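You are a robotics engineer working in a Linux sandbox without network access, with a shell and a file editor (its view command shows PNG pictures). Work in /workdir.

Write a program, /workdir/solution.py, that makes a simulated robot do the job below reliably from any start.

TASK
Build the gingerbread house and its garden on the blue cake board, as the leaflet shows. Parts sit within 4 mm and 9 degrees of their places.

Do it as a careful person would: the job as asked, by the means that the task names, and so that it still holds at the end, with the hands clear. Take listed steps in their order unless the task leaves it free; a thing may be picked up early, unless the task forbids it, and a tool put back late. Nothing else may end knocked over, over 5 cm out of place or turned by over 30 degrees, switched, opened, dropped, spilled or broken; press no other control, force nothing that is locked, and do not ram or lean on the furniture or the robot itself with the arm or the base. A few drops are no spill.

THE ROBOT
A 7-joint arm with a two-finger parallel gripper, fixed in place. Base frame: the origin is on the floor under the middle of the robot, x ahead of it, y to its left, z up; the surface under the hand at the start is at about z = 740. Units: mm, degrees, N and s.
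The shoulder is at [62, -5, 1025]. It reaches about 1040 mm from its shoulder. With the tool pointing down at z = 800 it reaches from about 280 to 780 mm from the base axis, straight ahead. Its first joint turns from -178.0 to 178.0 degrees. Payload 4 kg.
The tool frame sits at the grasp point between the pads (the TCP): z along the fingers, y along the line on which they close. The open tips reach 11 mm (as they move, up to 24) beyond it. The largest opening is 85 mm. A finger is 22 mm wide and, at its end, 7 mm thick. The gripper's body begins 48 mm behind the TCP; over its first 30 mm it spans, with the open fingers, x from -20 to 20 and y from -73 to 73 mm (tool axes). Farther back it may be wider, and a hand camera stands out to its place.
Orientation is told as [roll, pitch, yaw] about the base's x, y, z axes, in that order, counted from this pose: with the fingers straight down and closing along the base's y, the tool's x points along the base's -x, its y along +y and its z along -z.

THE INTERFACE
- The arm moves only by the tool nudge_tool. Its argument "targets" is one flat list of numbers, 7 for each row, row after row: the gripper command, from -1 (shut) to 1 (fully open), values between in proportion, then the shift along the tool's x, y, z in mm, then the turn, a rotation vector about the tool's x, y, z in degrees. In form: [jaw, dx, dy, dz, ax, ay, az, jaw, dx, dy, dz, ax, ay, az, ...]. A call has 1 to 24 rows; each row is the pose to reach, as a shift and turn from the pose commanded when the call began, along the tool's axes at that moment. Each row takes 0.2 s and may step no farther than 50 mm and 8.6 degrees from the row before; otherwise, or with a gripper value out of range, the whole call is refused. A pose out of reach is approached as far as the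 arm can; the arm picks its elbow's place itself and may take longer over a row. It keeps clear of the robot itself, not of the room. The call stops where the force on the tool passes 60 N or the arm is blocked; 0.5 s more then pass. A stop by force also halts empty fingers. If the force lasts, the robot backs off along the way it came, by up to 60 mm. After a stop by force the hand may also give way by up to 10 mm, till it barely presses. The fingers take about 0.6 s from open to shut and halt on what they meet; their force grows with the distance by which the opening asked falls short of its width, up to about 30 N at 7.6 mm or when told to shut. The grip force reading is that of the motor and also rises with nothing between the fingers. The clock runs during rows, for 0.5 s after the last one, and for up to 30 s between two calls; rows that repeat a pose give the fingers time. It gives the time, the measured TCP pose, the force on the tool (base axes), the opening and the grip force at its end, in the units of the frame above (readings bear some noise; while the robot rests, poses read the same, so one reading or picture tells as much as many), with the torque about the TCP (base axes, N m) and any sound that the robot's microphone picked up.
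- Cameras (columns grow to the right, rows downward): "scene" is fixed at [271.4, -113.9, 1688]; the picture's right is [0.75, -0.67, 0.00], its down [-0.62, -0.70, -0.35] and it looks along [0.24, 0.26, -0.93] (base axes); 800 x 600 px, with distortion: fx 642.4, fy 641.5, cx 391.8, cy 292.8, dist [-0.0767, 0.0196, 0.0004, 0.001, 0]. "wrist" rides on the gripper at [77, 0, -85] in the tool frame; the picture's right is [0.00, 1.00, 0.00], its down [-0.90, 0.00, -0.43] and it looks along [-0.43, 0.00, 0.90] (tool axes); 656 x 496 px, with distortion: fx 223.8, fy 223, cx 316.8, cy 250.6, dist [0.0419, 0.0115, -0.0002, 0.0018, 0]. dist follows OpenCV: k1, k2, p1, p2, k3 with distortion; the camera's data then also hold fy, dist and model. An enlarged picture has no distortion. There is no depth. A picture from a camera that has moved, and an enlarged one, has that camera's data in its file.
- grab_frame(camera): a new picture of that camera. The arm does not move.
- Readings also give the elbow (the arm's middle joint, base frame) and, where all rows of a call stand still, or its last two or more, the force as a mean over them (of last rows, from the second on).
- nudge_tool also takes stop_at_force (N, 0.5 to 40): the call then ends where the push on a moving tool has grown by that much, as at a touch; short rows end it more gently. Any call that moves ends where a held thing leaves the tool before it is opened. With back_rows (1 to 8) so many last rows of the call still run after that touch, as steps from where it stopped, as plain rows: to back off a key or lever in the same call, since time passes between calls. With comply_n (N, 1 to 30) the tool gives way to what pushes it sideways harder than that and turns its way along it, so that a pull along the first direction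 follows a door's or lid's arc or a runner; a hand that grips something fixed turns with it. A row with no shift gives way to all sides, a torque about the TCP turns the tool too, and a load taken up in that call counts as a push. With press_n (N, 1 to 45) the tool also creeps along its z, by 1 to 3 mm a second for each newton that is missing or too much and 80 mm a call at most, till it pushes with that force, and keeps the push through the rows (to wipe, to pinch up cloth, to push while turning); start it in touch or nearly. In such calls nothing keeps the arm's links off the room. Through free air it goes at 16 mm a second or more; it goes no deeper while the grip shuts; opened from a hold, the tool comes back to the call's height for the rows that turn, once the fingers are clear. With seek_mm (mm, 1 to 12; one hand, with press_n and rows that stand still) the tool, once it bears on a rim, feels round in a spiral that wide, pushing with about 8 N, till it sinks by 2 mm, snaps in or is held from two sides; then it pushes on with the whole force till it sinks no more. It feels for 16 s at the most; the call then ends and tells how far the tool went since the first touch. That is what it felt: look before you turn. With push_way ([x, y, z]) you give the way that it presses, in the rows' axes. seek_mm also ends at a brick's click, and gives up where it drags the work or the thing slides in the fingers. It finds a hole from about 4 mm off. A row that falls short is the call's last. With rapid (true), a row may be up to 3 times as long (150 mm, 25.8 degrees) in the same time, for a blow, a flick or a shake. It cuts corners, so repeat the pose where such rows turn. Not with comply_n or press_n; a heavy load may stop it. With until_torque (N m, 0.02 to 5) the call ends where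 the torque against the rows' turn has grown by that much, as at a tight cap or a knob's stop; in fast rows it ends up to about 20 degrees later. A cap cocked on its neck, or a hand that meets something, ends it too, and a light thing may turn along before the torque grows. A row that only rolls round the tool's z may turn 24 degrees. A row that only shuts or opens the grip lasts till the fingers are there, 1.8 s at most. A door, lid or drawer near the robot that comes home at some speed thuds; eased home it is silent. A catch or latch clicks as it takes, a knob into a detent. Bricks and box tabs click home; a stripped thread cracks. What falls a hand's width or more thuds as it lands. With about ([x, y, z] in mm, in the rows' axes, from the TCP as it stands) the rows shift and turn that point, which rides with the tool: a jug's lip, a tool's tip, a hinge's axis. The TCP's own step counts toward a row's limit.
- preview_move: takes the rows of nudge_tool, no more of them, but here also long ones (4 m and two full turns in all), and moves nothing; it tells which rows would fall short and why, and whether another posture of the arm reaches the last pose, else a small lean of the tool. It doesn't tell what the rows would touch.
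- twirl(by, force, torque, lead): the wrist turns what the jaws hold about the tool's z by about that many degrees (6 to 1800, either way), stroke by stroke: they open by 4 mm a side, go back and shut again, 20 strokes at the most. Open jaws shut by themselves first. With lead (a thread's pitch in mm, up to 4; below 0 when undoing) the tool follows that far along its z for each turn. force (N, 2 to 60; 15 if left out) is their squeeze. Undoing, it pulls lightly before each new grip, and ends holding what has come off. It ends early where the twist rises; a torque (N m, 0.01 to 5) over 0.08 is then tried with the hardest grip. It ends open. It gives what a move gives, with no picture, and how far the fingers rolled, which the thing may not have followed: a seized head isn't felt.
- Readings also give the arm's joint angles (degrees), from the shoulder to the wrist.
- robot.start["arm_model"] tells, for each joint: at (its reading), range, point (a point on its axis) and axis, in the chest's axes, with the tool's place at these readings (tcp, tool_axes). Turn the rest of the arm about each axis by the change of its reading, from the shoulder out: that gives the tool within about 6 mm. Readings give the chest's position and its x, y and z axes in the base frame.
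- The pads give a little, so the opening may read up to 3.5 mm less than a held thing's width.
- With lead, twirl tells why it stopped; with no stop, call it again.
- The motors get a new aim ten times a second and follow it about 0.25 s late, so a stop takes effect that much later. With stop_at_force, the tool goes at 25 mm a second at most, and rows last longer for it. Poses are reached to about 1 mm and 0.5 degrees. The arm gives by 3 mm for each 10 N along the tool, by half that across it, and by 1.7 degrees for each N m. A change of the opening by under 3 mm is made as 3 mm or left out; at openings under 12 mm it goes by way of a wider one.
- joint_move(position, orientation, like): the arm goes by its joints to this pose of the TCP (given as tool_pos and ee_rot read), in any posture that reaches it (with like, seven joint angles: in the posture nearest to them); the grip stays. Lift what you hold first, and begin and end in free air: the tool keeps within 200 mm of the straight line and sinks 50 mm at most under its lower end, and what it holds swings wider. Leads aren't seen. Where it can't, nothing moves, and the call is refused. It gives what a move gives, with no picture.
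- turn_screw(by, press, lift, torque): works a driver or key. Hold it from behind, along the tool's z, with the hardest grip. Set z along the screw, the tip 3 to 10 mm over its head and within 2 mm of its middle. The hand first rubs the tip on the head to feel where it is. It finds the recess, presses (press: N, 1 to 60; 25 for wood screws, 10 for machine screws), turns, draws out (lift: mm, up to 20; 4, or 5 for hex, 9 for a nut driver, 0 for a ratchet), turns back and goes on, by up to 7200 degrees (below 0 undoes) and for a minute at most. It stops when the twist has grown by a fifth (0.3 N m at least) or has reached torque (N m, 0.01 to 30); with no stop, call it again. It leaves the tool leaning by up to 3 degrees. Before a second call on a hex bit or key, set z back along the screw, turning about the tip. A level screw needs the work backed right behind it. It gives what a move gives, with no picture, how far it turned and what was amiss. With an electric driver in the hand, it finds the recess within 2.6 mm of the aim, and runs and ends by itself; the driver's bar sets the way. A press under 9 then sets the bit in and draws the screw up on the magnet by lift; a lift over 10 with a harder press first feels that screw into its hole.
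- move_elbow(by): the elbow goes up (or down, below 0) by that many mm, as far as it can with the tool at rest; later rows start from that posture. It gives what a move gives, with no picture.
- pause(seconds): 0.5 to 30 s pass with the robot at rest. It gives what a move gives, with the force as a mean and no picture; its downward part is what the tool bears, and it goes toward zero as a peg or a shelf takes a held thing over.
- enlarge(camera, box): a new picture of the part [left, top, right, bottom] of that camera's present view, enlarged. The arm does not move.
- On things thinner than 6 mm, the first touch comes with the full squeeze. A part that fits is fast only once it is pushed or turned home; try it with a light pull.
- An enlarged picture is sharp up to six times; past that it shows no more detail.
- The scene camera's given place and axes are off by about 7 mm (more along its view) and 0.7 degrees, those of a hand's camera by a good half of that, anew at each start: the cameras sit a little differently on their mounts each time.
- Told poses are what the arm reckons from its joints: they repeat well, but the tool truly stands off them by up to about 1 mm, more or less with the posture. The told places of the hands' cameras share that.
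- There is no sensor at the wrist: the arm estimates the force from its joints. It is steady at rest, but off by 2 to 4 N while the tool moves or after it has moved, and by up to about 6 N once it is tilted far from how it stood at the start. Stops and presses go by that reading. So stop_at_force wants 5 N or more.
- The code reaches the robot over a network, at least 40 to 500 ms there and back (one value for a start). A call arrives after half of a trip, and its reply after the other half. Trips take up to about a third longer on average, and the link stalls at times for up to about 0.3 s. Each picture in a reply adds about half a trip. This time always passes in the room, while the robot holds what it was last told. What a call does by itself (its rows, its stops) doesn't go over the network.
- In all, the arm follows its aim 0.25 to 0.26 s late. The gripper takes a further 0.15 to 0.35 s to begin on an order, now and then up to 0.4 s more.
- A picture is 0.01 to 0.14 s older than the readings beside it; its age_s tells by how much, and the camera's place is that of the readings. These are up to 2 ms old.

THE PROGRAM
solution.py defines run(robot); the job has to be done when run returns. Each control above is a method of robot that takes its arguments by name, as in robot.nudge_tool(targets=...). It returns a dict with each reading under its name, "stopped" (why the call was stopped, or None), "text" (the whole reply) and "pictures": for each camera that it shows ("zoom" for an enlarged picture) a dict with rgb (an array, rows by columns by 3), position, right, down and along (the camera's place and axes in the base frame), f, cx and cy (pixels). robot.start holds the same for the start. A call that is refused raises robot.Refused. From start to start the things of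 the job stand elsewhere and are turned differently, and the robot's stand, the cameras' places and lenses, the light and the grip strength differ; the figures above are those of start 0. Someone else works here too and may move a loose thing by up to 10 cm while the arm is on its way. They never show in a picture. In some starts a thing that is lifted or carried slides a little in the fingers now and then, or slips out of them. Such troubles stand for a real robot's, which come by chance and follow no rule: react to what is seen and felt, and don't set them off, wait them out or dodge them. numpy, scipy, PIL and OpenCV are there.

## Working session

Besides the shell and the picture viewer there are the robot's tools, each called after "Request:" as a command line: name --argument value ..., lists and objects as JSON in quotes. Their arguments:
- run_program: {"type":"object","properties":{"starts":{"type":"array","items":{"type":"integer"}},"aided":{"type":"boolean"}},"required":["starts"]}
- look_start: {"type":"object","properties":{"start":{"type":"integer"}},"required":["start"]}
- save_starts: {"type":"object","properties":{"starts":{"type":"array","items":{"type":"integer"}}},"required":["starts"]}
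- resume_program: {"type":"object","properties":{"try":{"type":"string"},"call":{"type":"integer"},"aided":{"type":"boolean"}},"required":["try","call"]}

Start 0 reads:
t: 0.0
tool_pos: [478.1, 258.0, 1022.6]
ee_rot: [0.0, 0.0, 0.0]
force: [0.0, 0.0, 0.0]
moment: [0.0, 0.0, 0.0]
opening: 85.2
grasp_force: 0.0
joint angles: [21.8, 27.2, -15.9, 76.5, 7.4, 77.4, 142.4]
elbow: [238.8, 64.9, 1400.1]
chest position: [-0.1, 0.2, 1024.9]
chest axes: [[1.0, -0.0004, 0.0], [0.0004, 1.0, 0.0], [0.0, 0.0, 1.0]]
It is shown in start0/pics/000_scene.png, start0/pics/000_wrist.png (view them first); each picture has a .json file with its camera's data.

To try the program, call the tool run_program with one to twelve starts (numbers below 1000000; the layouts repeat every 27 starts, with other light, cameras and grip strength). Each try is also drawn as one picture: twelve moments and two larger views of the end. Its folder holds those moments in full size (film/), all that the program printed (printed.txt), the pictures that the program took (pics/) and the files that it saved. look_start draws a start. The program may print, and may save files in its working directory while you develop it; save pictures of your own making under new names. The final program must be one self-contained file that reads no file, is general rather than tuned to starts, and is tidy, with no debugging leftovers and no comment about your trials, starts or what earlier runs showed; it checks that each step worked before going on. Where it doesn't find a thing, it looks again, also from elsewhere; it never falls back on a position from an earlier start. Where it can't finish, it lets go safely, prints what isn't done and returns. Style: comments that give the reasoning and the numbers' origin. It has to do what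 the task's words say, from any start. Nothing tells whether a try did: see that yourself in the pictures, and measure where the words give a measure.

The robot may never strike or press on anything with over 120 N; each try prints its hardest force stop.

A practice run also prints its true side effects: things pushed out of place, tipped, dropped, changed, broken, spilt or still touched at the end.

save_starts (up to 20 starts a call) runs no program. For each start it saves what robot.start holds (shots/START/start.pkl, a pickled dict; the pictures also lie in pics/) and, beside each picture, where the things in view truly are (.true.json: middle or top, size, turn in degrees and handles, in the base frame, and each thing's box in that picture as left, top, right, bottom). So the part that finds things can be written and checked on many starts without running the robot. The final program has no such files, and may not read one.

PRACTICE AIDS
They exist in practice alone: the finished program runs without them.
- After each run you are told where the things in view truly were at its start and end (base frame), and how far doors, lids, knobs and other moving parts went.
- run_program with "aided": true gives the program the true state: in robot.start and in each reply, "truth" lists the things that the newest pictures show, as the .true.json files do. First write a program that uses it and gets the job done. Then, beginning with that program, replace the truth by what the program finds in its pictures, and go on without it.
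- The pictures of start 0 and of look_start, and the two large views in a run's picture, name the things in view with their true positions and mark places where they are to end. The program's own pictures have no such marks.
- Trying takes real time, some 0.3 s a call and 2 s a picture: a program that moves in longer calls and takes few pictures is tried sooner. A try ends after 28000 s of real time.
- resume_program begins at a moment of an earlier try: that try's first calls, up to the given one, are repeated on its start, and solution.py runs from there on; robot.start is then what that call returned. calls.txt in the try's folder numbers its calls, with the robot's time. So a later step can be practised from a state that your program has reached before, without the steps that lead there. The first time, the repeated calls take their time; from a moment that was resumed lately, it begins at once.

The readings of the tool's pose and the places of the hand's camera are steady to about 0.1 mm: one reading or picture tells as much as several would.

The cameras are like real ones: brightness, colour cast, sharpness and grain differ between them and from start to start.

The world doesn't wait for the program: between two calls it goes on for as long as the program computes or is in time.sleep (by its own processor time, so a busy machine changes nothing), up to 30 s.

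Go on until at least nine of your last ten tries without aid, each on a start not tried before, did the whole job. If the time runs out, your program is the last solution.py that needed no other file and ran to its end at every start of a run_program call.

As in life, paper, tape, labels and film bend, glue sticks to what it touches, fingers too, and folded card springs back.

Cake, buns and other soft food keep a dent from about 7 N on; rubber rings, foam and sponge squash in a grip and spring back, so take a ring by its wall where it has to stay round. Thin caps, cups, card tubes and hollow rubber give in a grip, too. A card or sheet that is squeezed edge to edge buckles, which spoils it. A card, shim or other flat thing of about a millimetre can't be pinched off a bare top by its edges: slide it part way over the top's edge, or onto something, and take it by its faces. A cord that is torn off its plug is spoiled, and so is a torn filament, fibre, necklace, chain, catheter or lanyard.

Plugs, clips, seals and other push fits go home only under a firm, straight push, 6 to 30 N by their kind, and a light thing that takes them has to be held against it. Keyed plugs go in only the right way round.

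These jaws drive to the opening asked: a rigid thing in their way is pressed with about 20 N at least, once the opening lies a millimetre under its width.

```bash
cd /workdir; ls -laR . | head -50; cat start0/pics/*.json; nproc; free -g; python3 -c "import cv2, scipy, numpy; print(cv2.__version__, scipy.__version__, numpy.__version__)"
```

```text
.:
total 16
drwxr-xr-x  4 agent agent 4096 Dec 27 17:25 .
drwxr-xr-x 22 root  root  4096 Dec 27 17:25 ..
drwxr-xr-x  2 agent agent 4096 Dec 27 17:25 pics
drwxr-xr-x  3 agent agent 4096 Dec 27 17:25 start0

./pics:
total 8
drwxr-xr-x 2 agent agent 4096 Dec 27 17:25 .
drwxr-xr-x 4 agent agent 4096 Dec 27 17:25 ..

./start0:
total 12
drwxr-xr-x 3 agent agent 4096 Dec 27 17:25 .
drwxr-xr-x 4 agent agent 4096 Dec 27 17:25 ..
drwxr-xr-x 2 agent agent 4096 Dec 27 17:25 pics

./start0/pics:
total 1204
drwxr-xr-x 2 agent agent   4096 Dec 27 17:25 .
drwxr-xr-x 3 agent agent   4096 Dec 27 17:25 ..
-rw-r--r-- 1 agent agent    272 Jan  1  1970 000_scene.json
-rw-r--r-- 1 agent agent 672801 Jan  1  1970 000_scene.png
-rw-r--r-- 1 agent agent    271 Jan  1  1970 000_wrist.json
-rw-r--r-- 1 agent agent 537957 Jan  1  1970 000_wrist.png
{"position": [271.4, -113.9, 1688.0], "right": [0.7465, -0.6653, 0.0], "down": [-0.622, -0.6979, -0.3549], "along": [0.2361, 0.2649, -0.9349], "f": 642.4, "cx": 391.8, "cy": 292.8, "fy": 641.5, "dist": [-0.0767, 0.0196, 0.0004, 0.001, 0], "model": "radial", "age_s": 0.04}{"position": [401.3, 257.6, 1106.7], "right": [0.0006, 1.0, 0.0011], "down": [0.9021, -0.0011, 0.4316], "along": [0.4316, 0.0007, -0.9021], "f": 223.8, "cx": 316.8, "cy": 250.6, "fy": 223.0, "dist": [0.0419, 0.0115, -0.0002, 0.0018, 0], "model": "radial", "age_s": 0.052}2
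               total        used        free      shared  buff/cache   available
Mem:               3           0           3           0           0           3
Swap:              0           0           0
4.12.0 1.16.1 2.3.5
```

View /workdir/start0/pics/000_scene.png

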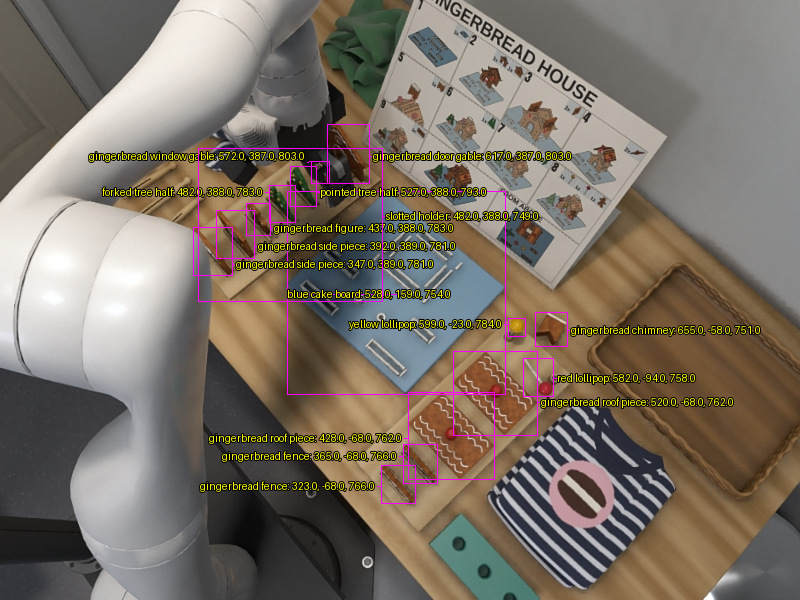

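View /workdir/start0/pics/000_wrist.png

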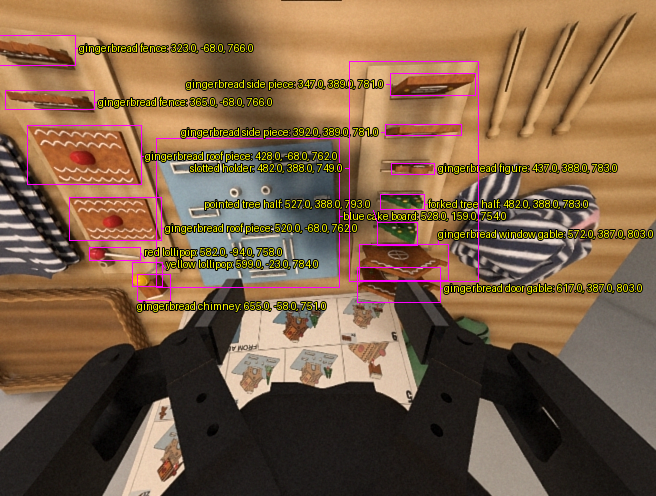

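Request:
save_starts --starts '[0,1,2,3,4,5,6,7,8,9,10,11,12,13,14,15,16,17,18,19]'

```text
shots/0: start.pkl, pics/000_scene.true.json, pics/000_wrist.true.json
shots/1: start.pkl, pics/000_scene.true.json, pics/000_wrist.true.json
shots/2: start.pkl, pics/000_scene.true.json, pics/000_wrist.true.json
shots/3: start.pkl, pics/000_scene.true.json, pics/000_wrist.true.json
shots/4: start.pkl, pics/000_scene.true.json, pics/000_wrist.true.json
shots/5: start.pkl, pics/000_scene.true.json, pics/000_wrist.true.json
shots/6: start.pkl, pics/000_scene.true.json, pics/000_wrist.true.json
shots/7: start.pkl, pics/000_scene.true.json, pics/000_wrist.true.json
shots/8: start.pkl, pics/000_scene.true.json, pics/000_wrist.true.json
shots/9: start.pkl, pics/000_scene.true.json, pics/000_wrist.true.json
shots/10: start.pkl, pics/000_scene.true.json, pics/000_wrist.true.json
shots/11: start.pkl, pics/000_scene.true.json, pics/000_wrist.true.json
shots/12: start.pkl, pics/000_scene.true.json, pics/000_wrist.true.json
shots/13: start.pkl, pics/000_scene.true.json, pics/000_wrist.true.json
shots/14: start.pkl, pics/000_scene.true.json, pics/000_wrist.true.json
shots/15: start.pkl, pics/000_scene.true.json, pics/000_wrist.true.json
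shots/16: start.pkl, pics/000_scene.true.json, pics/000_wrist.true.json
shots/17: start.pkl, pics/000_scene.true.json, pics/000_wrist.true.json
shots/18: start.pkl, pics/000_scene.true.json, pics/000_wrist.true.json
shots/19: start.pkl, pics/000_scene.true.json, pics/000_wrist.true.json
```

```bash
cd /workdir; ls shots/0 shots/0/pics; cat shots/0/pics/000_scene.true.json; echo; python3 -c "
import pickle
d=pickle.load(open('shots/0/start.pkl','rb'))
for k,v in d.items():
    if k=='pictures':
        for c,p in v.items(): print(c,{a:(b.shape if a=='rgb' else b) for a,b in p.items()})
    else: print(k,v)
"
```

```text
shots/0:
pics
start.pkl

shots/0/pics:
000_scene.json
000_scene.png
000_scene.true.json
000_wrist.json
000_wrist.png
000_wrist.true.json
{"time_s": 0.0, "things": [{"name": "blue cake board", "centre": [528.0, 159.0, 754.0], "size": [260.0, 235.0, 28.0], "yaw": -86.0, "tilt": 0, "foot_top_z": [740.0, 768.0], "box": [287, 191, 505, 394]}, {"name": "gingerbread window gable", "centre": [572.0, 387.0, 803.0], "size": [133.0, 7.0, 106.0], "yaw": -90.0, "tilt": 0, "foot_top_z": [750.0, 856.0], "box": [311, 161, 329, 183]}, {"name": "gingerbread door gable", "centre": [617.0, 387.0, 803.0], "size": [133.0, 7.0, 106.0], "yaw": -90.0, "tilt": 0, "foot_top_z": [750.0, 856.0], "box": [327, 124, 369, 183]}, {"name": "gingerbread side piece", "centre": [347.0, 389.0, 781.0], "size": [69.0, 7.0, 62.0], "yaw": -90.0, "tilt": 0, "foot_top_z": [750.0, 812.0], "box": [193, 227, 232, 275]}, {"name": "gingerbread side piece", "centre": [392.0, 389.0, 781.0], "size": [69.0, 7.0, 62.0], "yaw": -90.0, "tilt": 0, "foot_top_z": [750.0, 812.0], "box": [216, 210, 254, 258]}, {"name": "gingerbread roof piece", "centre": [428.0, -68.0, 762.0], "size": [69.0, 108.0, 25.0], "yaw": 0.0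, "tilt": 0, "foot_top_z": [750.0, 775.0], "box": [408, 392, 494, 479]}, {"name": "gingerbread roof piece", "centre": [520.0, -68.0, 762.0], "size": [69.0, 108.0, 25.0], "yaw": 0.0, "tilt": 0, "foot_top_z": [750.0, 775.0], "box": [453, 351, 537, 435]}, {"name": "gingerbread chimney", "centre": [655.0, -58.0, 751.0], "size": [32.0, 22.0, 36.0], "yaw": 106.0, "tilt": 90, "foot_top_z": [740.0, 762.0], "box": [535, 312, 567, 346]}, {"name": "forked tree half", "centre": [482.0, 388.0, 783.0], "size": [58.0, 7.0, 66.0], "yaw": -90.0, "tilt": 0, "foot_top_z": [750.0, 816.0], "box": [269, 185, 295, 222]}, {"name": "pointed tree half", "centre": [527.0, 388.0, 793.0], "size": [58.0, 7.0, 86.0], "yaw": -90.0, "tilt": 0, "foot_top_z": [750.0, 836.0], "box": [290, 166, 316, 206]}, {"name": "gingerbread figure", "centre": [437.0, 388.0, 783.0], "size": [50.0, 7.0, 67.0], "yaw": -90.0, "tilt": 0, "foot_top_z": [750.0, 817.0], "box": [246, 203, 270, 235]}, {"name": "red lollipop", "centre": [582.0, -94.0, 758.0], "size": [22.0, 22.0, 67.0], "yaw": -14.0, "tilt": 80, "foot_top_z": [741.0, 774.0], "box": [523, 358, 553, 396]}, {"name": "yellow lollipop", "centre": [599.0, -23.0, 784.0], "size": [22.0, 22.0, 67.0], "yaw": -90.0, "tilt": 3, "foot_top_z": [749.0, 818.0], "box": [508, 318, 525, 336]}, {"name": "gingerbread fence", "centre": [323.0, -68.0, 766.0], "size": [64.0, 7.0, 33.0], "yaw": -90.0, "tilt": 0, "foot_top_z": [750.0, 783.0], "box": [381, 465, 415, 503]}, {"name": "gingerbread fence", "centre": [365.0, -68.0, 766.0], "size": [64.0, 7.0, 33.0], "yaw": -90.0, "tilt": 0, "foot_top_z": [750.0, 783.0], "box": [403, 444, 437, 483]}, {"name": "slotted holder", "centre": [482.0, 388.0, 749.0], "size": [135.0, 325.0, 19.0], "yaw": -90.0, "tilt": 0, "foot_top_z": [740.0, 759.0], "box":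 [198, 148, 382, 301]}]}
stopped None
text t: 0.0
tool_pos: [478.1, 258.0, 1022.6]
ee_rot: [0.0, 0.0, 0.0]
force: [0.0, 0.0, 0.0]
moment: [0.0, 0.0, 0.0]
opening: 85.2
grasp_force: 0.0
joint angles: [21.8, 27.2, -15.9, 76.5, 7.4, 77.4, 142.4]
elbow: [238.8, 64.9, 1400.1]
chest position: [-0.1, 0.2, 1024.9]
chest axes: [[1.0, -0.0004, 0.0], [0.0004, 1.0, 0.0], [0.0, 0.0, 1.0]]
t 0.0
tool_pos [478.1, 258.0, 1022.6]
ee_rot [0.0, 0.0, 0.0]
force [0.0, 0.0, 0.0]
moment [0.0, 0.0, 0.0]
opening 85.2
grasp_force 0.0
joint angles [21.8, 27.2, -15.9, 76.5, 7.4, 77.4, 142.4]
elbow [238.8, 64.9, 1400.1]
chest position [-0.1, 0.2, 1024.9]
chest axes [[1.0, -0.0004, 0.0], [0.0004, 1.0, 0.0], [0.0, 0.0, 1.0]]
scene {'position': array([ 271.4, -113.9, 1688. ]), 'right': array([ 0.7465, -0.6653,  0.    ]), 'down': array([-0.622 , -0.6979, -0.3549]), 'along': array([ 0.2361,  0.2649, -0.9349]), 'f': 642.4, 'cx': 391.8, 'cy': 292.8, 'fy': 641.5, 'dist': array([-0.0767,  0.0196,  0.0004,  0.001 ,  0.    ]), 'model': 'radial', 'age_s': 0.04, 'rgb': (600, 800, 3)}
wrist {'position': array([ 401.3,  257.6, 1106.7]), 'right': array([6.0e-04, 1.0e+00, 1.1e-03]), 'down': array([ 0.9021, -0.0011,  0.4316]), 'along': array([ 4.316e-01,  7.000e-04, -9.021e-01]), 'f': 223.8, 'cx': 316.8, 'cy': 250.6, 'fy': 223.0, 'dist': array([ 0.0419,  0.0115, -0.0002,  0.0018,  0.    ]), 'model': 'radial', 'age_s': 0.052, 'rgb': (496, 656, 3)}
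arm_model {'at': [21.77, 27.17, -15.9, 76.45, 7.36, 77.37, 142.38], 'range': [[-175.0, 175.0], [-126.0, 126.0], [-175.0, 175.0], [2.0, 145.0], [-175.0, 175.0], [-117.0, 117.0], [-175.0, 175.0]], 'point': [[60.0, 0.0, -128.4], [62.0, -5.0, 0.0], [153.6, 24.7, 187.2], [239.1, 65.5, 375.1], [396.5, 194.7, 330.4], [478.3, 257.9, 307.2], [478.2, 258.1, 139.8]], 'axis': [[0.0, 0.0, 1.0], [-0.3709, 0.9287, 0.0], [-0.424, -0.1693, -0.8897], [-0.583, 0.8028, 0.1251], [-0.7731, -0.5955, 0.2185], [-0.6102, 0.7923, 0.0001], [0.0, -0.0001, 1.0]], 'slides': [False, False, False, False, False, False, False], 'tcp': [478.2, 258.1, -2.3], 'tool_axes': [[-1.0, 0.0003, 0.0], [0.0003, 1.0, 0.0001], [0.0, 0.0001, -1.0]]}
```

Request:
save_starts --starts '[20,21,22,23,24,25,26]'

```text
shots/20: start.pkl, pics/000_scene.true.json, pics/000_wrist.true.json
shots/21: start.pkl, pics/000_scene.true.json, pics/000_wrist.true.json
shots/22: start.pkl, pics/000_scene.true.json, pics/000_wrist.true.json
shots/23: start.pkl, pics/000_scene.true.json, pics/000_wrist.true.json
shots/24: start.pkl, pics/000_scene.true.json, pics/000_wrist.true.json
shots/25: start.pkl, pics/000_scene.true.json, pics/000_wrist.true.json
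shots/26: start.pkl, pics/000_scene.true.json, pics/000_wrist.true.json
```

```bash
cd /workdir; python3 -c "
import cv2, numpy as np
for g in range(3):
    ims=[cv2.resize(cv2.imread(f'shots/{i}/pics/000_scene.png'),(640,480),interpolation=cv2.INTER_AREA) for i in range(g*9,g*9+9)]
    for k,im in enumerate(ims): cv2.putText(im,str(g*9+k),(10,30),0,1,(0,255,255),2)
    cv2.imwrite(f'pics/m{g}.png',np.vstack([np.hstack(ims[r*3:r*3+3]) for r in range(3)]))
"
python3 -c "
import json,pickle
for i in range(27):
    d=pickle.load(open(f'shots/{i}/start.pkl','rb'))
    th={}
    for c in ('scene','wrist'):
        for k,t in enumerate(json.load(open(f'shots/{i}/pics/000_{c}.true.json'))['things']):
            th[(t['name'],tuple(t['centre']))]=t
    print('==',i,d['tool_pos'],d['ee_rot'],d['pictures']['scene']['position'],d['chest position'])
    if i<6:
      for t in th.values(): print('   ',t['name'],t['centre'],t['size'],t['yaw'],t['tilt'])
"
```

```text
== 0 [478.1, 258.0, 1022.6] [0.0, 0.0, 0.0] [ 271.4 -113.9 1688. ] [-0.1, 0.2, 1024.9]
    blue cake board [528.0, 159.0, 754.0] [260.0, 235.0, 28.0] -86.0 0
    gingerbread window gable [572.0, 387.0, 803.0] [133.0, 7.0, 106.0] -90.0 0
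    gingerbread door gable [617.0, 387.0, 803.0] [133.0, 7.0, 106.0] -90.0 0
    gingerbread side piece [347.0, 389.0, 781.0] [69.0, 7.0, 62.0] -90.0 0
    gingerbread side piece [392.0, 389.0, 781.0] [69.0, 7.0, 62.0] -90.0 0
    gingerbread roof piece [428.0, -68.0, 762.0] [69.0, 108.0, 25.0] 0.0 0
    gingerbread roof piece [520.0, -68.0, 762.0] [69.0, 108.0, 25.0] 0.0 0
    gingerbread chimney [655.0, -58.0, 751.0] [32.0, 22.0, 36.0] 106.0 90
    forked tree half [482.0, 388.0, 783.0] [58.0, 7.0, 66.0] -90.0 0
    pointed tree half [527.0, 388.0, 793.0] [58.0, 7.0, 86.0] -90.0 0
    gingerbread figure [437.0, 388.0, 783.0] [50.0, 7.0, 67.0] -90.0 0
    red lollipop [582.0, -94.0, 758.0] [22.0, 22.0, 67.0] -14.0 80
    yellow lollipop [599.0, -23.0, 784.0] [22.0, 22.0, 67.0] -90.0 3
    gingerbread fence [323.0, -68.0, 766.0] [64.0, 7.0, 33.0] -90.0 0
    gingerbread fence [365.0, -68.0, 766.0] [64.0, 7.0, 33.0] -90.0 0
    slotted holder [482.0, 388.0, 749.0] [135.0, 325.0, 19.0] -90.0 0
== 1 [254.9, 359.4, 1075.3] [0.0, 0.0, 0.0] [ -69.5  493.6 1713.8] [-0.1, -0.0, 1024.9]
    blue cake board [206.0, 498.0, 754.0] [260.0, 235.0, 28.0] 50.0 0
    gingerbread window gable [149.0, 746.0, 803.0] [133.0, 7.0, 106.0] -46.0 0
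    gingerbread door gable [182.0, 777.0, 803.0] [133.0, 7.0, 106.0] -46.0 0
    gingerbread side piece [-13.0, 590.0, 781.0] [69.0, 7.0, 62.0] -46.0 0
    gingerbread side piece [19.0, 621.0, 781.0] [69.0, 7.0, 62.0] -46.0 0
    gingerbread roof piece [351.0, 325.0, 762.0] [69.0, 108.0, 25.0] 45.0 0
    gingerbread roof piece [416.0, 390.0, 762.0] [69.0, 108.0, 25.0] 45.0 0
    gingerbread chimney [471.0, 446.0, 768.0] [32.0, 22.0, 36.0] -45.0 0
    forked tree half [84.0, 683.0, 783.0] [58.0, 7.0, 66.0] -46.0 0
    pointed tree half [117.0, 715.0, 793.0] [58.0, 7.0, 86.0] -46.0 0
    gingerbread figure [52.0, 652.0, 783.0] [50.0, 7.0, 67.0] -46.0 0
    red lollipop [504.0, 411.0, 784.0] [22.0, 22.0, 67.0] -45.0 3
    yellow lollipop [443.0, 514.0, 753.0] [22.0, 22.0, 67.0] 25.0 70
    gingerbread fence [276.0, 251.0, 766.0] [64.0, 7.0, 33.0] -45.0 0
    gingerbread fence [306.0, 281.0, 766.0] [64.0, 7.0, 33.0] -45.0 0
    flat holder [375.0, 350.0, 752.0] [135.0, 325.0, 24.0] -45.0 0
== 2 [427.9, 168.0, 1030.4] [0.0, 0.0, 0.0] [ 175.6  128.1 2073.1] [0.1, -0.1, 1024.7]
    blue cake board [508.0, 214.0, 754.0] [260.0, 235.0, 28.0] 10.0 0
    gingerbread window gable [603.0, 438.0, 803.0] [133.0, 7.0, 106.0] -90.0 0
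    gingerbread door gable [648.0, 438.0, 803.0] [133.0, 7.0, 106.0] -90.0 0
    gingerbread side piece [378.0, 438.0, 781.0] [69.0, 7.0, 62.0] -90.0 0
    gingerbread side piece [423.0, 438.0, 781.0] [69.0, 7.0, 62.0] -90.0 0
    gingerbread roof piece [478.0, -18.0, 762.0] [69.0, 108.0, 25.0] 0.0 0
    gingerbread roof piece [570.0, -18.0, 762.0] [69.0, 108.0, 25.0] 0.0 0
    gingerbread chimney [648.0, -18.0, 768.0] [32.0, 22.0, 36.0] -90.0 0
    forked tree half [513.0, 438.0, 783.0] [58.0, 7.0, 66.0] -90.0 0
    pointed tree half [558.0, 438.0, 793.0] [58.0, 7.0, 86.0] -90.0 0
    gingerbread figure [468.0, 438.0, 783.0] [50.0, 7.0, 67.0] -90.0 0
    red lollipop [647.0, -66.0, 784.0] [22.0, 22.0, 67.0] -90.0 3
    yellow lollipop [650.0, 27.0, 784.0] [22.0, 22.0, 67.0] -90.0 3
    gingerbread fence [373.0, -18.0, 766.0] [64.0, 7.0, 33.0] -90.0 0
    gingerbread fence [415.0, -18.0, 766.0] [64.0, 7.0, 33.0] -90.0 0
    flat holder [513.0, -18.0, 752.0] [135.0, 325.0, 24.0] -90.0 0
== 3 [512.8, 179.6, 1003.1] [0.0, 0.0, 0.1] [  47.9  348.2 1771.2] [0.1, -0.1, 1024.8]
    blue cake board [293.0, 503.0, 754.0] [260.0, 235.0, 28.0] -46.0 0
    gingerbread window gable [161.0, 723.0, 803.0] [133.0, 7.0, 106.0] -44.0 0
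    gingerbread door gable [192.0, 755.0, 803.0] [133.0, 7.0, 106.0] -44.0 0
    gingerbread side piece [3.0, 562.0, 781.0] [69.0, 7.0, 62.0] -44.0 0
    gingerbread side piece [35.0, 594.0, 781.0] [69.0, 7.0, 62.0] -44.0 0
    gingerbread roof piece [421.0, 325.0, 762.0] [69.0, 108.0, 25.0] 45.0 0
    gingerbread roof piece [486.0, 390.0, 762.0] [69.0, 108.0, 25.0] 45.0 0
    gingerbread chimney [542.0, 446.0, 768.0] [32.0, 22.0, 36.0] -45.0 0
    forked tree half [98.0, 659.0, 783.0] [58.0, 7.0, 66.0] -44.0 0
    pointed tree half [129.0, 691.0, 793.0] [58.0, 7.0, 86.0] -44.0 0
    gingerbread figure [66.0, 626.0, 783.0] [50.0, 7.0, 67.0] -44.0 0
    red lollipop [574.0, 411.0, 784.0] [22.0, 22.0, 67.0] -45.0 3
    yellow lollipop [511.0, 479.0, 784.0] [22.0, 22.0, 67.0] -45.0 3
    gingerbread fence [347.0, 251.0, 766.0] [64.0, 7.0, 33.0] -45.0 0
    gingerbread fence [377.0, 281.0, 766.0] [64.0, 7.0, 33.0] -45.0 0
    peg block [467.0, 142.0, 760.0] [150.0, 60.0, 40.0] -45.0 0
== 4 [303.8, 372.8, 1002.7] [0.2, 0.0, -0.1] [ 316.    10.8 1698. ] [-0.0, 0.0, 1024.8]
    blue cake board [587.0, 319.0, 754.0] [260.0, 235.0, 28.0] -90.0 0
    gingerbread window gable [611.0, 548.0, 803.0] [133.0, 7.0, 106.0] -87.0 0
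    gingerbread door gable [656.0, 550.0, 803.0] [133.0, 7.0, 106.0] -87.0 0
    gingerbread side piece [386.0, 538.0, 781.0] [69.0, 7.0, 62.0] -87.0 0
    gingerbread side piece [431.0, 540.0, 781.0] [69.0, 7.0, 62.0] -87.0 0
    gingerbread roof piece [478.0, 96.0, 762.0] [69.0, 108.0, 25.0] -2.0 0
    gingerbread roof piece [570.0, 92.0, 762.0] [69.0, 108.0, 25.0] -2.0 0
    gingerbread chimney [647.0, 89.0, 768.0] [32.0, 22.0, 36.0] -92.0 0
    forked tree half [521.0, 544.0, 783.0] [58.0, 7.0, 66.0] -87.0 0
    pointed tree half [566.0, 546.0, 793.0] [58.0, 7.0, 86.0] -87.0 0
    gingerbread figure [476.0, 542.0, 783.0] [50.0, 7.0, 67.0] -87.0 0
    red lollipop [627.0, 49.0, 757.0] [22.0, 22.0, 67.0] 9.0 80
    yellow lollipop [665.0, 153.0, 753.0] [22.0, 22.0, 67.0] 72.0 96
    gingerbread fence [373.0, 100.0, 766.0] [64.0, 7.0, 33.0] -92.0 0
    gingerbread fence [415.0, 98.0, 766.0] [64.0, 7.0, 33.0] -92.0 0
    slotted holder [521.0, 544.0, 749.0] [135.0, 325.0, 19.0] -87.0 0
== 5 [-76.8, 460.5, 996.5] [0.0, 0.0, 0.0] [ 324.3  124.3 1700.7] [0.0, -0.1, 1025.0]
    blue cake board [399.0, 557.0, 754.0] [260.0, 235.0, 28.0] 129.0 0
    gingerbread window gable [251.0, 737.0, 803.0] [133.0, 7.0, 106.0] -46.0 0
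    gingerbread door gable [284.0, 768.0, 803.0] [133.0, 7.0, 106.0] -46.0 0
    gingerbread side piece [89.0, 581.0, 781.0] [69.0, 7.0, 62.0] -46.0 0
    gingerbread side piece [121.0, 612.0, 781.0] [69.0, 7.0, 62.0] -46.0 0
    gingerbread roof piece [492.0, 325.0, 762.0] [69.0, 108.0, 25.0] 45.0 0
    gingerbread roof piece [557.0, 390.0, 762.0] [69.0, 108.0, 25.0] 45.0 0
    gingerbread chimney [628.0, 489.0, 758.0] [32.0, 22.0, 36.0] -51.0 0
    forked tree half [186.0, 674.0, 783.0] [58.0, 7.0, 66.0] -46.0 0
    pointed tree half [219.0, 705.0, 793.0] [58.0, 7.0, 86.0] -46.0 0
    gingerbread figure [154.0, 643.0, 783.0] [50.0, 7.0, 67.0] -46.0 0
    red lollipop [645.0, 411.0, 784.0] [22.0, 22.0, 67.0] -45.0 3
    yellow lollipop [599.0, 452.0, 757.0] [22.0, 22.0, 67.0] -53.0 80
    gingerbread fence [418.0, 251.0, 766.0] [64.0, 7.0, 33.0] -45.0 0
    gingerbread fence [448.0, 281.0, 766.0] [64.0, 7.0, 33.0] -45.0 0
    dolly peg [35.0, 672.0, 747.0] [15.0, 15.0, 110.0] -40.0 90
== 6 [450.3, -93.2, 1040.7] [-0.1, 0.0, 0.1] [ 126.   350.  1699.6] [-0.1, 0.1, 1025.0]
== 7 [473.4, 266.7, 1007.0] [0.0, 0.0, 0.0] [ -45.5  361.7 1703.7] [0.0, -0.1, 1024.9]
== 8 [456.0, -61.7, 1058.5] [0.0, -0.1, -0.1] [ 327.9  237.2 1761.2] [-0.1, -0.0, 1024.8]
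== 9 [308.2, 294.5, 985.8] [0.0, 0.0, 0.0] [ -74.2  520.2 1709.1] [0.0, 0.0, 1024.9]
== 10 [-39.4, 457.9, 1044.7] [0.0, 0.0, 0.1] [ 146.   144.6 1687.1] [-0.1, -0.2, 1025.0]
== 11 [441.2, 276.7, 1058.9] [0.0, 0.0, -0.1] [ -13.7  517.5 2027.9] [0.2, 0.1, 1024.8]
== 12 [543.3, -18.8, 999.8] [0.0, -0.1, -0.1] [ 190.1  529.5 1709.8] [-0.0, 0.0, 1024.7]
== 13 [452.5, -79.8, 1042.2] [0.0, 0.0, -0.1] [ 237.9  513.9 1708.2] [-0.0, -0.2, 1024.8]
== 14 [454.8, 65.4, 1068.3] [0.0, 0.0, 0.0] [ 332.9  444.2 1728. ] [0.2, 0.0, 1024.7]
== 15 [332.3, 318.2, 1074.8] [0.0, 0.0, 0.0] [   3.   456.6 1740.7] [0.1, 0.1, 1024.8]
== 16 [419.8, -187.2, 1073.2] [0.0, 0.0, 0.0] [ 207.4  356.7 1687.2] [0.0, 0.0, 1024.8]
== 17 [-95.2, 364.0, 1033.9] [0.0, 0.1, 0.0] [ -39.4  359.2 1723. ] [-0.0, -0.1, 1024.7]
== 18 [292.5, 354.7, 1074.9] [0.0, 0.0, 0.0] [ 322.1  -54.6 1678.3] [-0.3, -0.1, 1024.8]
== 19 [451.9, -85.9, 1076.2] [0.0, 0.0, 0.0] [ 249.   140.1 1747.1] [0.1, 0.1, 1024.8]
== 20 [495.7, 140.9, 996.0] [0.0, 0.0, 0.0] [ 211.9  395.7 1747. ] [0.0, -0.0, 1024.8]
== 21 [160.8, 430.3, 1044.9] [-0.1, -0.1, 0.0] [ 119.   459.8 1730.2] [0.0, 0.0, 1024.8]
== 22 [455.7, -60.4, 1077.0] [0.0, 0.0, 0.0] [ 225.1  314.9 1733.6] [0.1, -0.3, 1024.8]
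== 23 [482.2, 251.6, 1041.4] [0.0, 0.0, -0.1] [  97.7  210.3 2050.4] [-0.0, 0.1, 1024.8]
== 24 [139.5, 438.2, 1007.6] [0.1, 0.0, 0.0] [  88.6  103.2 2031.7] [0.0, 0.1, 1024.7]
== 25 [295.1, 352.5, 1041.7] [0.0, 0.0, -0.1] [ 105.1  316.1 2097.5] [0.1, -0.1, 1024.7]
== 26 [421.9, 116.4, 1087.4] [-0.2, -0.2, 0.2] [ 299.4  308.2 1739.3] [-0.0, 0.1, 1024.7]
```

View /workdir/pics/m0.png

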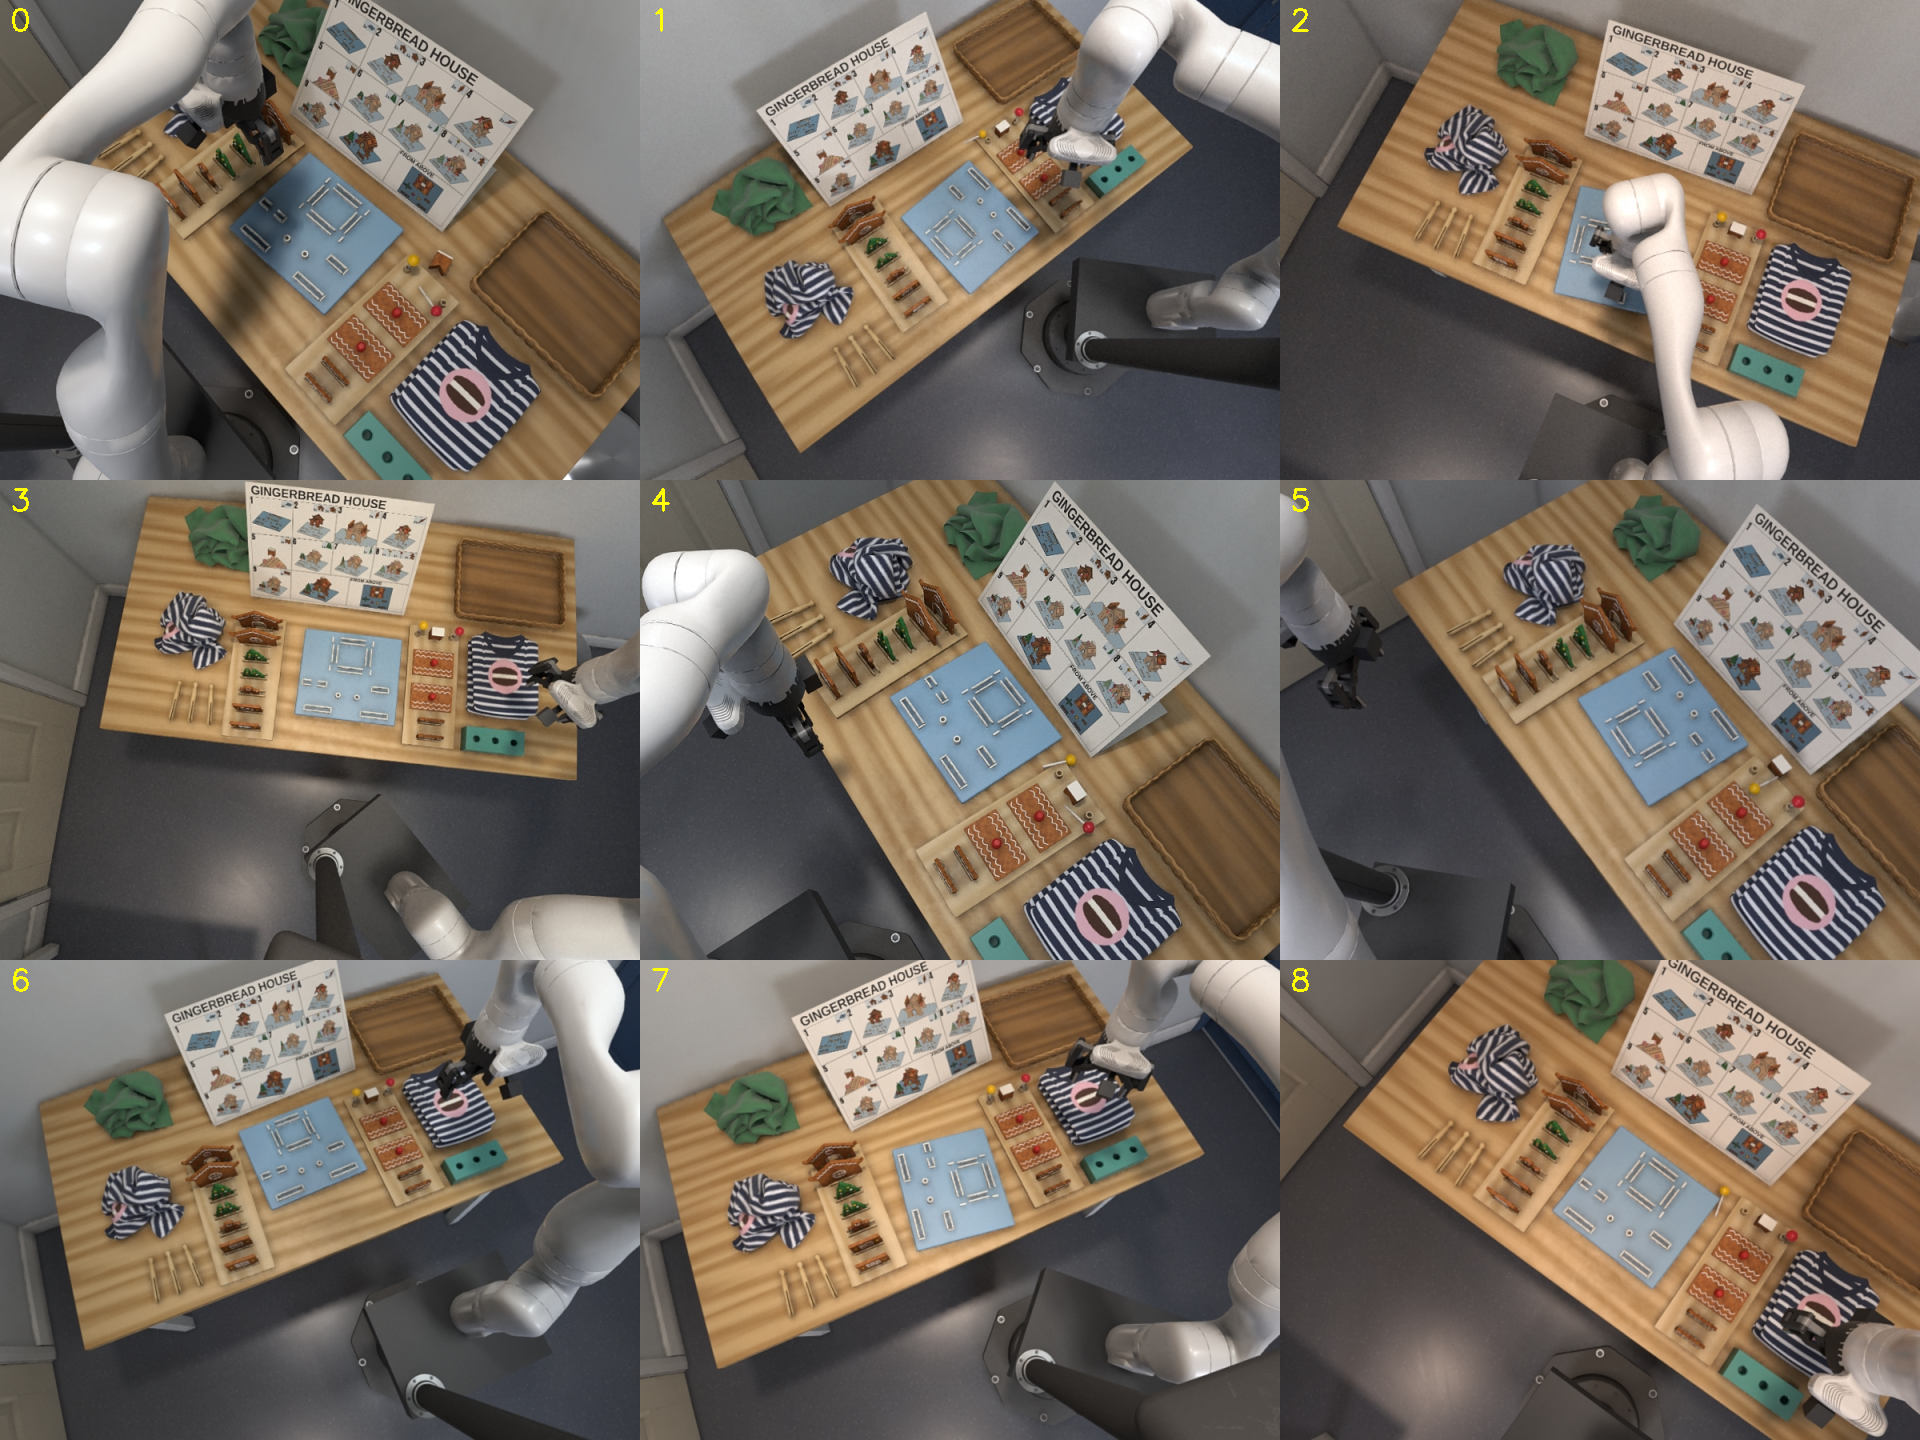

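```bash
cd /workdir; python3 -c "
import json,pickle,numpy as np
for i in range(27):
    th={}
    for c in ('scene','wrist'):
        for k,t in enumerate(json.load(open(f'shots/{i}/pics/000_{c}.true.json'))['things']):
            th[(t['name'],tuple(t['centre']))]=t
    T=list(th.values())
    g=lambda n:[t for t in T if n in t['name']]
    b=g('board')[0]; r=g('roof'); dg=g('door')
    s=f'{i}: board {b[\"centre\"][:2]} {b[\"yaw\"]} door {dg[0][\"centre\"][:2] if dg else None} {dg[0][\"yaw\"] if dg else None} n={len(T)}'
    if len(r)==2:
        o=np.array(r[0]['centre']); a=np.radians(r[0]['yaw']); R=np.array([[np.cos(a),np.sin(a),0],[-np.sin(a),np.cos(a),0],[0,0,1]]); o[2]=740
        s+=f' roof {r[0][\"centre\"][:2]} {r[0][\"yaw\"]} |'
        for n in ('chimney','red l','yellow l'):
            for t in g(n): s+=f' {n} {np.round(R@(np.array(t[\"centre\"])-o)).astype(int).tolist()} y{t[\"yaw\"]-r[0][\"yaw\"]:.0f} t{t[\"tilt\"]};'
    print(s)
"
cat > solution.py <<'EOF'
import numpy as np
def run(robot):
    for box in ([370,0,670,290],[400,0,540,105],[500,50,660,170],[370,70,510,175],[440,110,580,215],[500,140,640,280],[400,150,570,290],[280,190,510,400],[490,300,590,400],[370,340,550,520]):
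        robot.enlarge(camera='scene', box=box)
EOF
```

```text
0: board [528.0, 159.0] -86.0 door [617.0, 387.0] -90.0 n=16 roof [428.0, -68.0] 0.0 | chimney [227, 10, 11] y106 t90; red l [154, -26, 18] y-14 t80; yellow l [171, 45, 44] y-90 t3;
1: board [206.0, 498.0] 50.0 door [182.0, 777.0] -46.0 n=16 roof [351.0, 325.0] 45.0 | chimney [170, 1, 28] y-90 t0; red l [169, -47, 44] y-90 t3; yellow l [199, 69, 13] y-20 t70;
2: board [508.0, 214.0] 10.0 door [648.0, 438.0] -90.0 n=16 roof [478.0, -18.0] 0.0 | chimney [170, 0, 28] y-90 t0; red l [169, -48, 44] y-90 t3; yellow l [172, 45, 44] y-90 t3;
3: board [293.0, 503.0] -46.0 door [192.0, 755.0] -44.0 n=16 roof [421.0, 325.0] 45.0 | chimney [171, 0, 28] y-90 t0; red l [169, -47, 44] y-90 t3; yellow l [173, 45, 44] y-90 t3;
4: board [587.0, 319.0] -90.0 door [656.0, 550.0] -87.0 n=16 roof [478.0, 96.0] -2.0 | chimney [169, -1, 28] y-90 t0; red l [151, -42, 17] y11 t80; yellow l [185, 63, 13] y74 t96;
5: board [399.0, 557.0] 129.0 door [284.0, 768.0] -46.0 n=16 roof [492.0, 325.0] 45.0 | chimney [212, 20, 18] y-96 t0; red l [169, -47, 44] y-90 t3; yellow l [165, 14, 17] y-98 t80;
6: board [578.0, 207.0] -88.0 door [623.0, 427.0] -92.0 n=16 roof [478.0, -18.0] 0.0 | chimney [170, 0, 28] y-90 t0; red l [169, -48, 44] y-90 t3; yellow l [172, 45, 44] y-90 t3;
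7: board [263.0, 485.0] -143.0 door [219.0, 768.0] -45.0 n=16 roof [421.0, 325.0] 45.0 | chimney [171, 0, 28] y-90 t0; red l [169, -47, 44] y-90 t3; yellow l [173, 45, 44] y-90 t3;
8: board [532.0, 266.0] -92.0 door [648.0, 488.0] -90.0 n=16 roof [478.0, 32.0] 0.0 | chimney [170, 0, 28] y-90 t0; red l [169, -48, 44] y-90 t3; yellow l [162, 96, 7] y-80 t80;
9: board [319.0, 552.0] -43.0 door [205.0, 748.0] -49.0 n=16 roof [421.0, 325.0] 45.0 | chimney [170, -1, 28] y-90 t0; red l [170, -48, 44] y-90 t3; yellow l [158, 66, 13] y-40 t70;
10: board [334.0, 502.0] -44.0 door [254.0, 733.0] -45.0 n=16 roof [457.0, 290.0] 45.0 | chimney [226, 31, 11] y73 t90; red l [169, -47, 44] y-90 t3; yellow l [151, 60, 15] y-3 t73;
11: board [529.0, 258.0] -86.0 door [576.0, 481.0] -93.0 n=16 roof [416.0, 38.0] 0.0 | chimney [170, -1, 28] y-90 t0; red l [169, -49, 44] y-90 t3; yellow l [171, 44, 44] y-90 t3;
12: board [421.0, 309.0] 179.0 door [627.0, 545.0] -84.0 n=16 roof [428.0, 82.0] 0.0 | chimney [216, 7, 23] y-55 t17; red l [169, -48, 44] y-90 t3; yellow l [171, 45, 44] y-90 t3;
13: board [475.0, 269.0] 7.0 door [628.0, 501.0] -89.0 n=16 roof [478.0, 32.0] 0.0 | chimney [170, 0, 28] y-90 t0; red l [209, 74, 8] y37 t80; yellow l [172, 45, 44] y-90 t3;
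14: board [583.0, 222.0] -91.0 door [686.0, 444.0] -91.0 n=16 roof [510.0, -6.0] -3.0 | chimney [156, 2, 28] y8 t0; red l [169, -48, 44] y-90 t3; yellow l [193, 55, 13] y155 t95;
15: board [293.0, 524.0] -43.0 door [200.0, 760.0] -46.0 n=16 roof [386.0, 290.0] 45.0 | chimney [170, 0, 28] y-90 t0; red l [169, -47, 44] y-90 t3; yellow l [211, 52, 12] y71 t91;
16: board [537.0, 121.0] -88.0 door [648.0, 338.0] -90.0 n=16 roof [496.0, -112.0] 1.0 | chimney [170, 0, 28] y-90 t0; red l [169, -48, 44] y-90 t3; yellow l [172, 45, 44] y-90 t3;
17: board [238.0, 464.0] 38.0 door [193.0, 731.0] -47.0 n=16 roof [386.0, 290.0] 45.0 | chimney [211, -22, 18] y-90 t0; red l [209, 36, 12] y98 t94; yellow l [156, 15, 20] y74 t87;
18: board [460.0, 249.0] -91.0 door [623.0, 486.0] -91.0 n=16 roof [428.0, 32.0] 0.0 | chimney [170, 0, 28] y-90 t0; red l [169, -48, 44] y-90 t3; yellow l [236, 79, 8] y60 t80;
19: board [461.0, 259.0] 97.0 door [664.0, 498.0] -90.0 n=16 roof [478.0, 32.0] 0.0 | chimney [170, 0, 28] y-90 t0; red l [169, -48, 44] y-90 t3; yellow l [172, 45, 44] y-90 t3;
20: board [588.0, 310.0] -93.0 door [624.0, 551.0] -87.0 n=16 roof [478.0, 82.0] 0.0 | chimney [227, -3, 16] y-11 t90; red l [-102, 61, 17] y-68 t78; yellow l [171, 45, 44] y-90 t3;
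21: board [317.0, 463.0] -49.0 door [273.0, 753.0] -44.0 n=16 roof [492.0, 325.0] 45.0 | chimney [170, 1, 28] y-90 t0; red l [169, -47, 44] y-90 t3; yellow l [172, 46, 44] y-90 t3;
22: board [528.0, 169.0] 5.0 door [640.0, 399.0] -90.0 n=16 roof [472.0, -59.0] -3.0 | chimney [170, 1, 28] y-90 t0; red l [170, -46, 44] y-90 t3; yellow l [134, 131, 25] y9 t129;
23: board [489.0, 215.0] -92.0 door [601.0, 440.0] -90.0 n=16 roof [408.0, -6.0] -1.0 | chimney [170, 1, 28] y-90 t0; red l [170, -47, 44] y-90 t3; yellow l [171, 46, 44] y-90 t3;
24: board [253.0, 566.0] -128.0 door [168.0, 807.0] -43.0 n=16 roof [386.0, 361.0] 45.0 | chimney [170, 0, 28] y-90 t0; red l [193, 81, 8] y-103 t80; yellow l [151, 80, 12] y-192 t92;
25: board [461.0, 269.0] 173.0 door [598.0, 492.0] -89.0 n=16 roof [421.0, 48.0] -1.0 | chimney [170, -1, 28] y-90 t0; red l [169, -49, 44] y-90 t3; yellow l [171, 44, 44] y-90 t3;
26: board [541.0, 258.0] -84.0 door [648.0, 488.0] -90.0 n=16 roof [478.0, 32.0] 0.0 | chimney [170, 0, 28] y-90 t0; red l [169, -48, 44] y-90 t3; yellow l [172, 45, 44] y-90 t3;
```

Request:
run_program --starts '[0]' --aided true

```text
start 0: the program ran to its end; ended at 2 s after 10 calls; force stops 0; side effects: none; picture: runs/003_start0/film.png
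truly, at the start (base frame, mm): blue cake board middle [528.0, 159.0, 754.0], turned -86.0 degrees; gingerbread window gable middle [572.0, 387.0, 803.0], turned -90.0 degrees; gingerbread door gable middle [617.0, 387.0, 803.0], turned -90.0 degrees; gingerbread side piece middle [347.0, 389.0, 781.0], turned -90.0 degrees; gingerbread side piece middle [392.0, 389.0, 781.0], turned -90.0 degrees; gingerbread roof piece middle [428.0, -68.0, 762.0], turned 0.0 degrees; gingerbread roof piece middle [520.0, -68.0, 762.0], turned 0.0 degrees; gingerbread chimney middle [655.0, -58.0, 751.0], turned 106.0 degrees; forked tree half middle [482.0, 388.0, 783.0], turned -90.0 degrees; pointed tree half middle [527.0, 388.0, 793.0], turned -90.0 degrees; gingerbread figure middle [437.0, 388.0, 783.0], turned -90.0 degrees; red lollipop middle [582.0, -94.0, 758.0], turned -14.0 degrees; yellow lollipop middle [599.0, -23.0, 784.0], turned -90.0 degrees; gingerbread fence middle [323.0, -68.0, 766.0], turned -90.0 degrees; gingerbread fence middle [365.0, -68.0, 766.0], turned -90.0 degrees; slotted holder middle [482.0, 388.0, 749.0], turned -90.0 degrees
truly, at the end (base frame, mm): blue cake board middle [528.0, 159.0, 754.0], turned -86.0 degrees; gingerbread window gable middle [572.0, 387.0, 803.0], turned -90.0 degrees; gingerbread door gable middle [617.0, 387.0, 803.0], turned -90.0 degrees; gingerbread side piece middle [347.0, 389.0, 781.0], turned -90.0 degrees; gingerbread side piece middle [392.0, 389.0, 781.0], turned -90.0 degrees; gingerbread roof piece middle [428.0, -68.0, 762.0], turned 0.0 degrees; gingerbread roof piece middle [520.0, -68.0, 762.0], turned 0.0 degrees; gingerbread chimney middle [655.0, -58.0, 751.0], turned 106.0 degrees; forked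 tree half middle [482.0, 388.0, 783.0], turned -90.0 degrees; pointed tree half middle [527.0, 388.0, 793.0], turned -90.0 degrees; gingerbread figure middle [437.0, 388.0, 783.0], turned -90.0 degrees; red lollipop middle [582.0, -94.0, 758.0], turned -14.0 degrees; yellow lollipop middle [599.0, -23.0, 784.0], turned -90.0 degrees; gingerbread fence middle [323.0, -68.0, 766.0], turned -90.0 degrees; gingerbread fence middle [365.0, -68.0, 766.0], turned -90.0 degrees; slotted holder middle [482.0, 388.0, 749.0], turned -90.0 degrees
```

```bash
cd /workdir; ls -R runs/003_start0; cat runs/003_start0/calls.txt; cat runs/003_start0/pics/001*.json
```

```text
runs/003_start0:
calls.txt
film
film.png
pics
printed.txt
solution.py

runs/003_start0/film:
00_0s.png
01_0s.png
02_0s.png
03_0s.png
04_0s.png
05_0s.png
06_2s.png
07_2s.png
08_2s.png
09_2s.png
10_2s.png
11_2s.png

runs/003_start0/pics:
000_scene.json
000_scene.png
000_wrist.json
000_wrist.png
001_zoom.json
001_zoom.png
002_zoom.json
002_zoom.png
003_zoom.json
003_zoom.png
004_zoom.json
004_zoom.png
005_zoom.json
005_zoom.png
006_zoom.json
006_zoom.png
007_zoom.json
007_zoom.png
008_zoom.json
008_zoom.png
009_zoom.json
009_zoom.png
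010_zoom.json
010_zoom.png
1 0.1 s enlarge
2 0.3 s enlarge
3 0.5 s enlarge
4 0.6 s enlarge
5 0.8 s enlarge
6 1.0 s enlarge
7 1.1 s enlarge
8 1.3 s enlarge
9 1.5 s enlarge
10 1.7 s enlarge
{"position": [271.4, -113.9, 1688.0], "right": [0.7465, -0.6653, 0.0], "down": [-0.622, -0.6979, -0.3549], "along": [0.2361, 0.2649, -0.9349], "f": 1292.8, "cx": 134.6, "cy": 607.2, "age_s": 0.03}
```

View /workdir/runs/003_start0/film.png

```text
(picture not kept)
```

View /workdir/runs/003_start0/pics/001_zoom.png

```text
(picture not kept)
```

View /workdir/runs/003_start0/pics/008_zoom.png

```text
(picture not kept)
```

View /workdir/runs/003_start0/pics/009_zoom.png

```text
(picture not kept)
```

View /workdir/runs/003_start0/pics/003_zoom.png

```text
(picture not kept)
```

```bash
cd /workdir; cat > solution.py <<'EOF'
import numpy as np
def run(robot):
    # start 3: leaflet occupies 305..545 x 0..170
    for box in ([305,15,425,105],[420,15,545,110],[305,70,425,160],[405,80,530,175],[365,180,520,315],[270,150,380,240],[270,230,380,330],[495,170,600,250],[495,240,600,335]):
        robot.enlarge(camera='scene', box=box)
EOF
```

```text
(no output)
```

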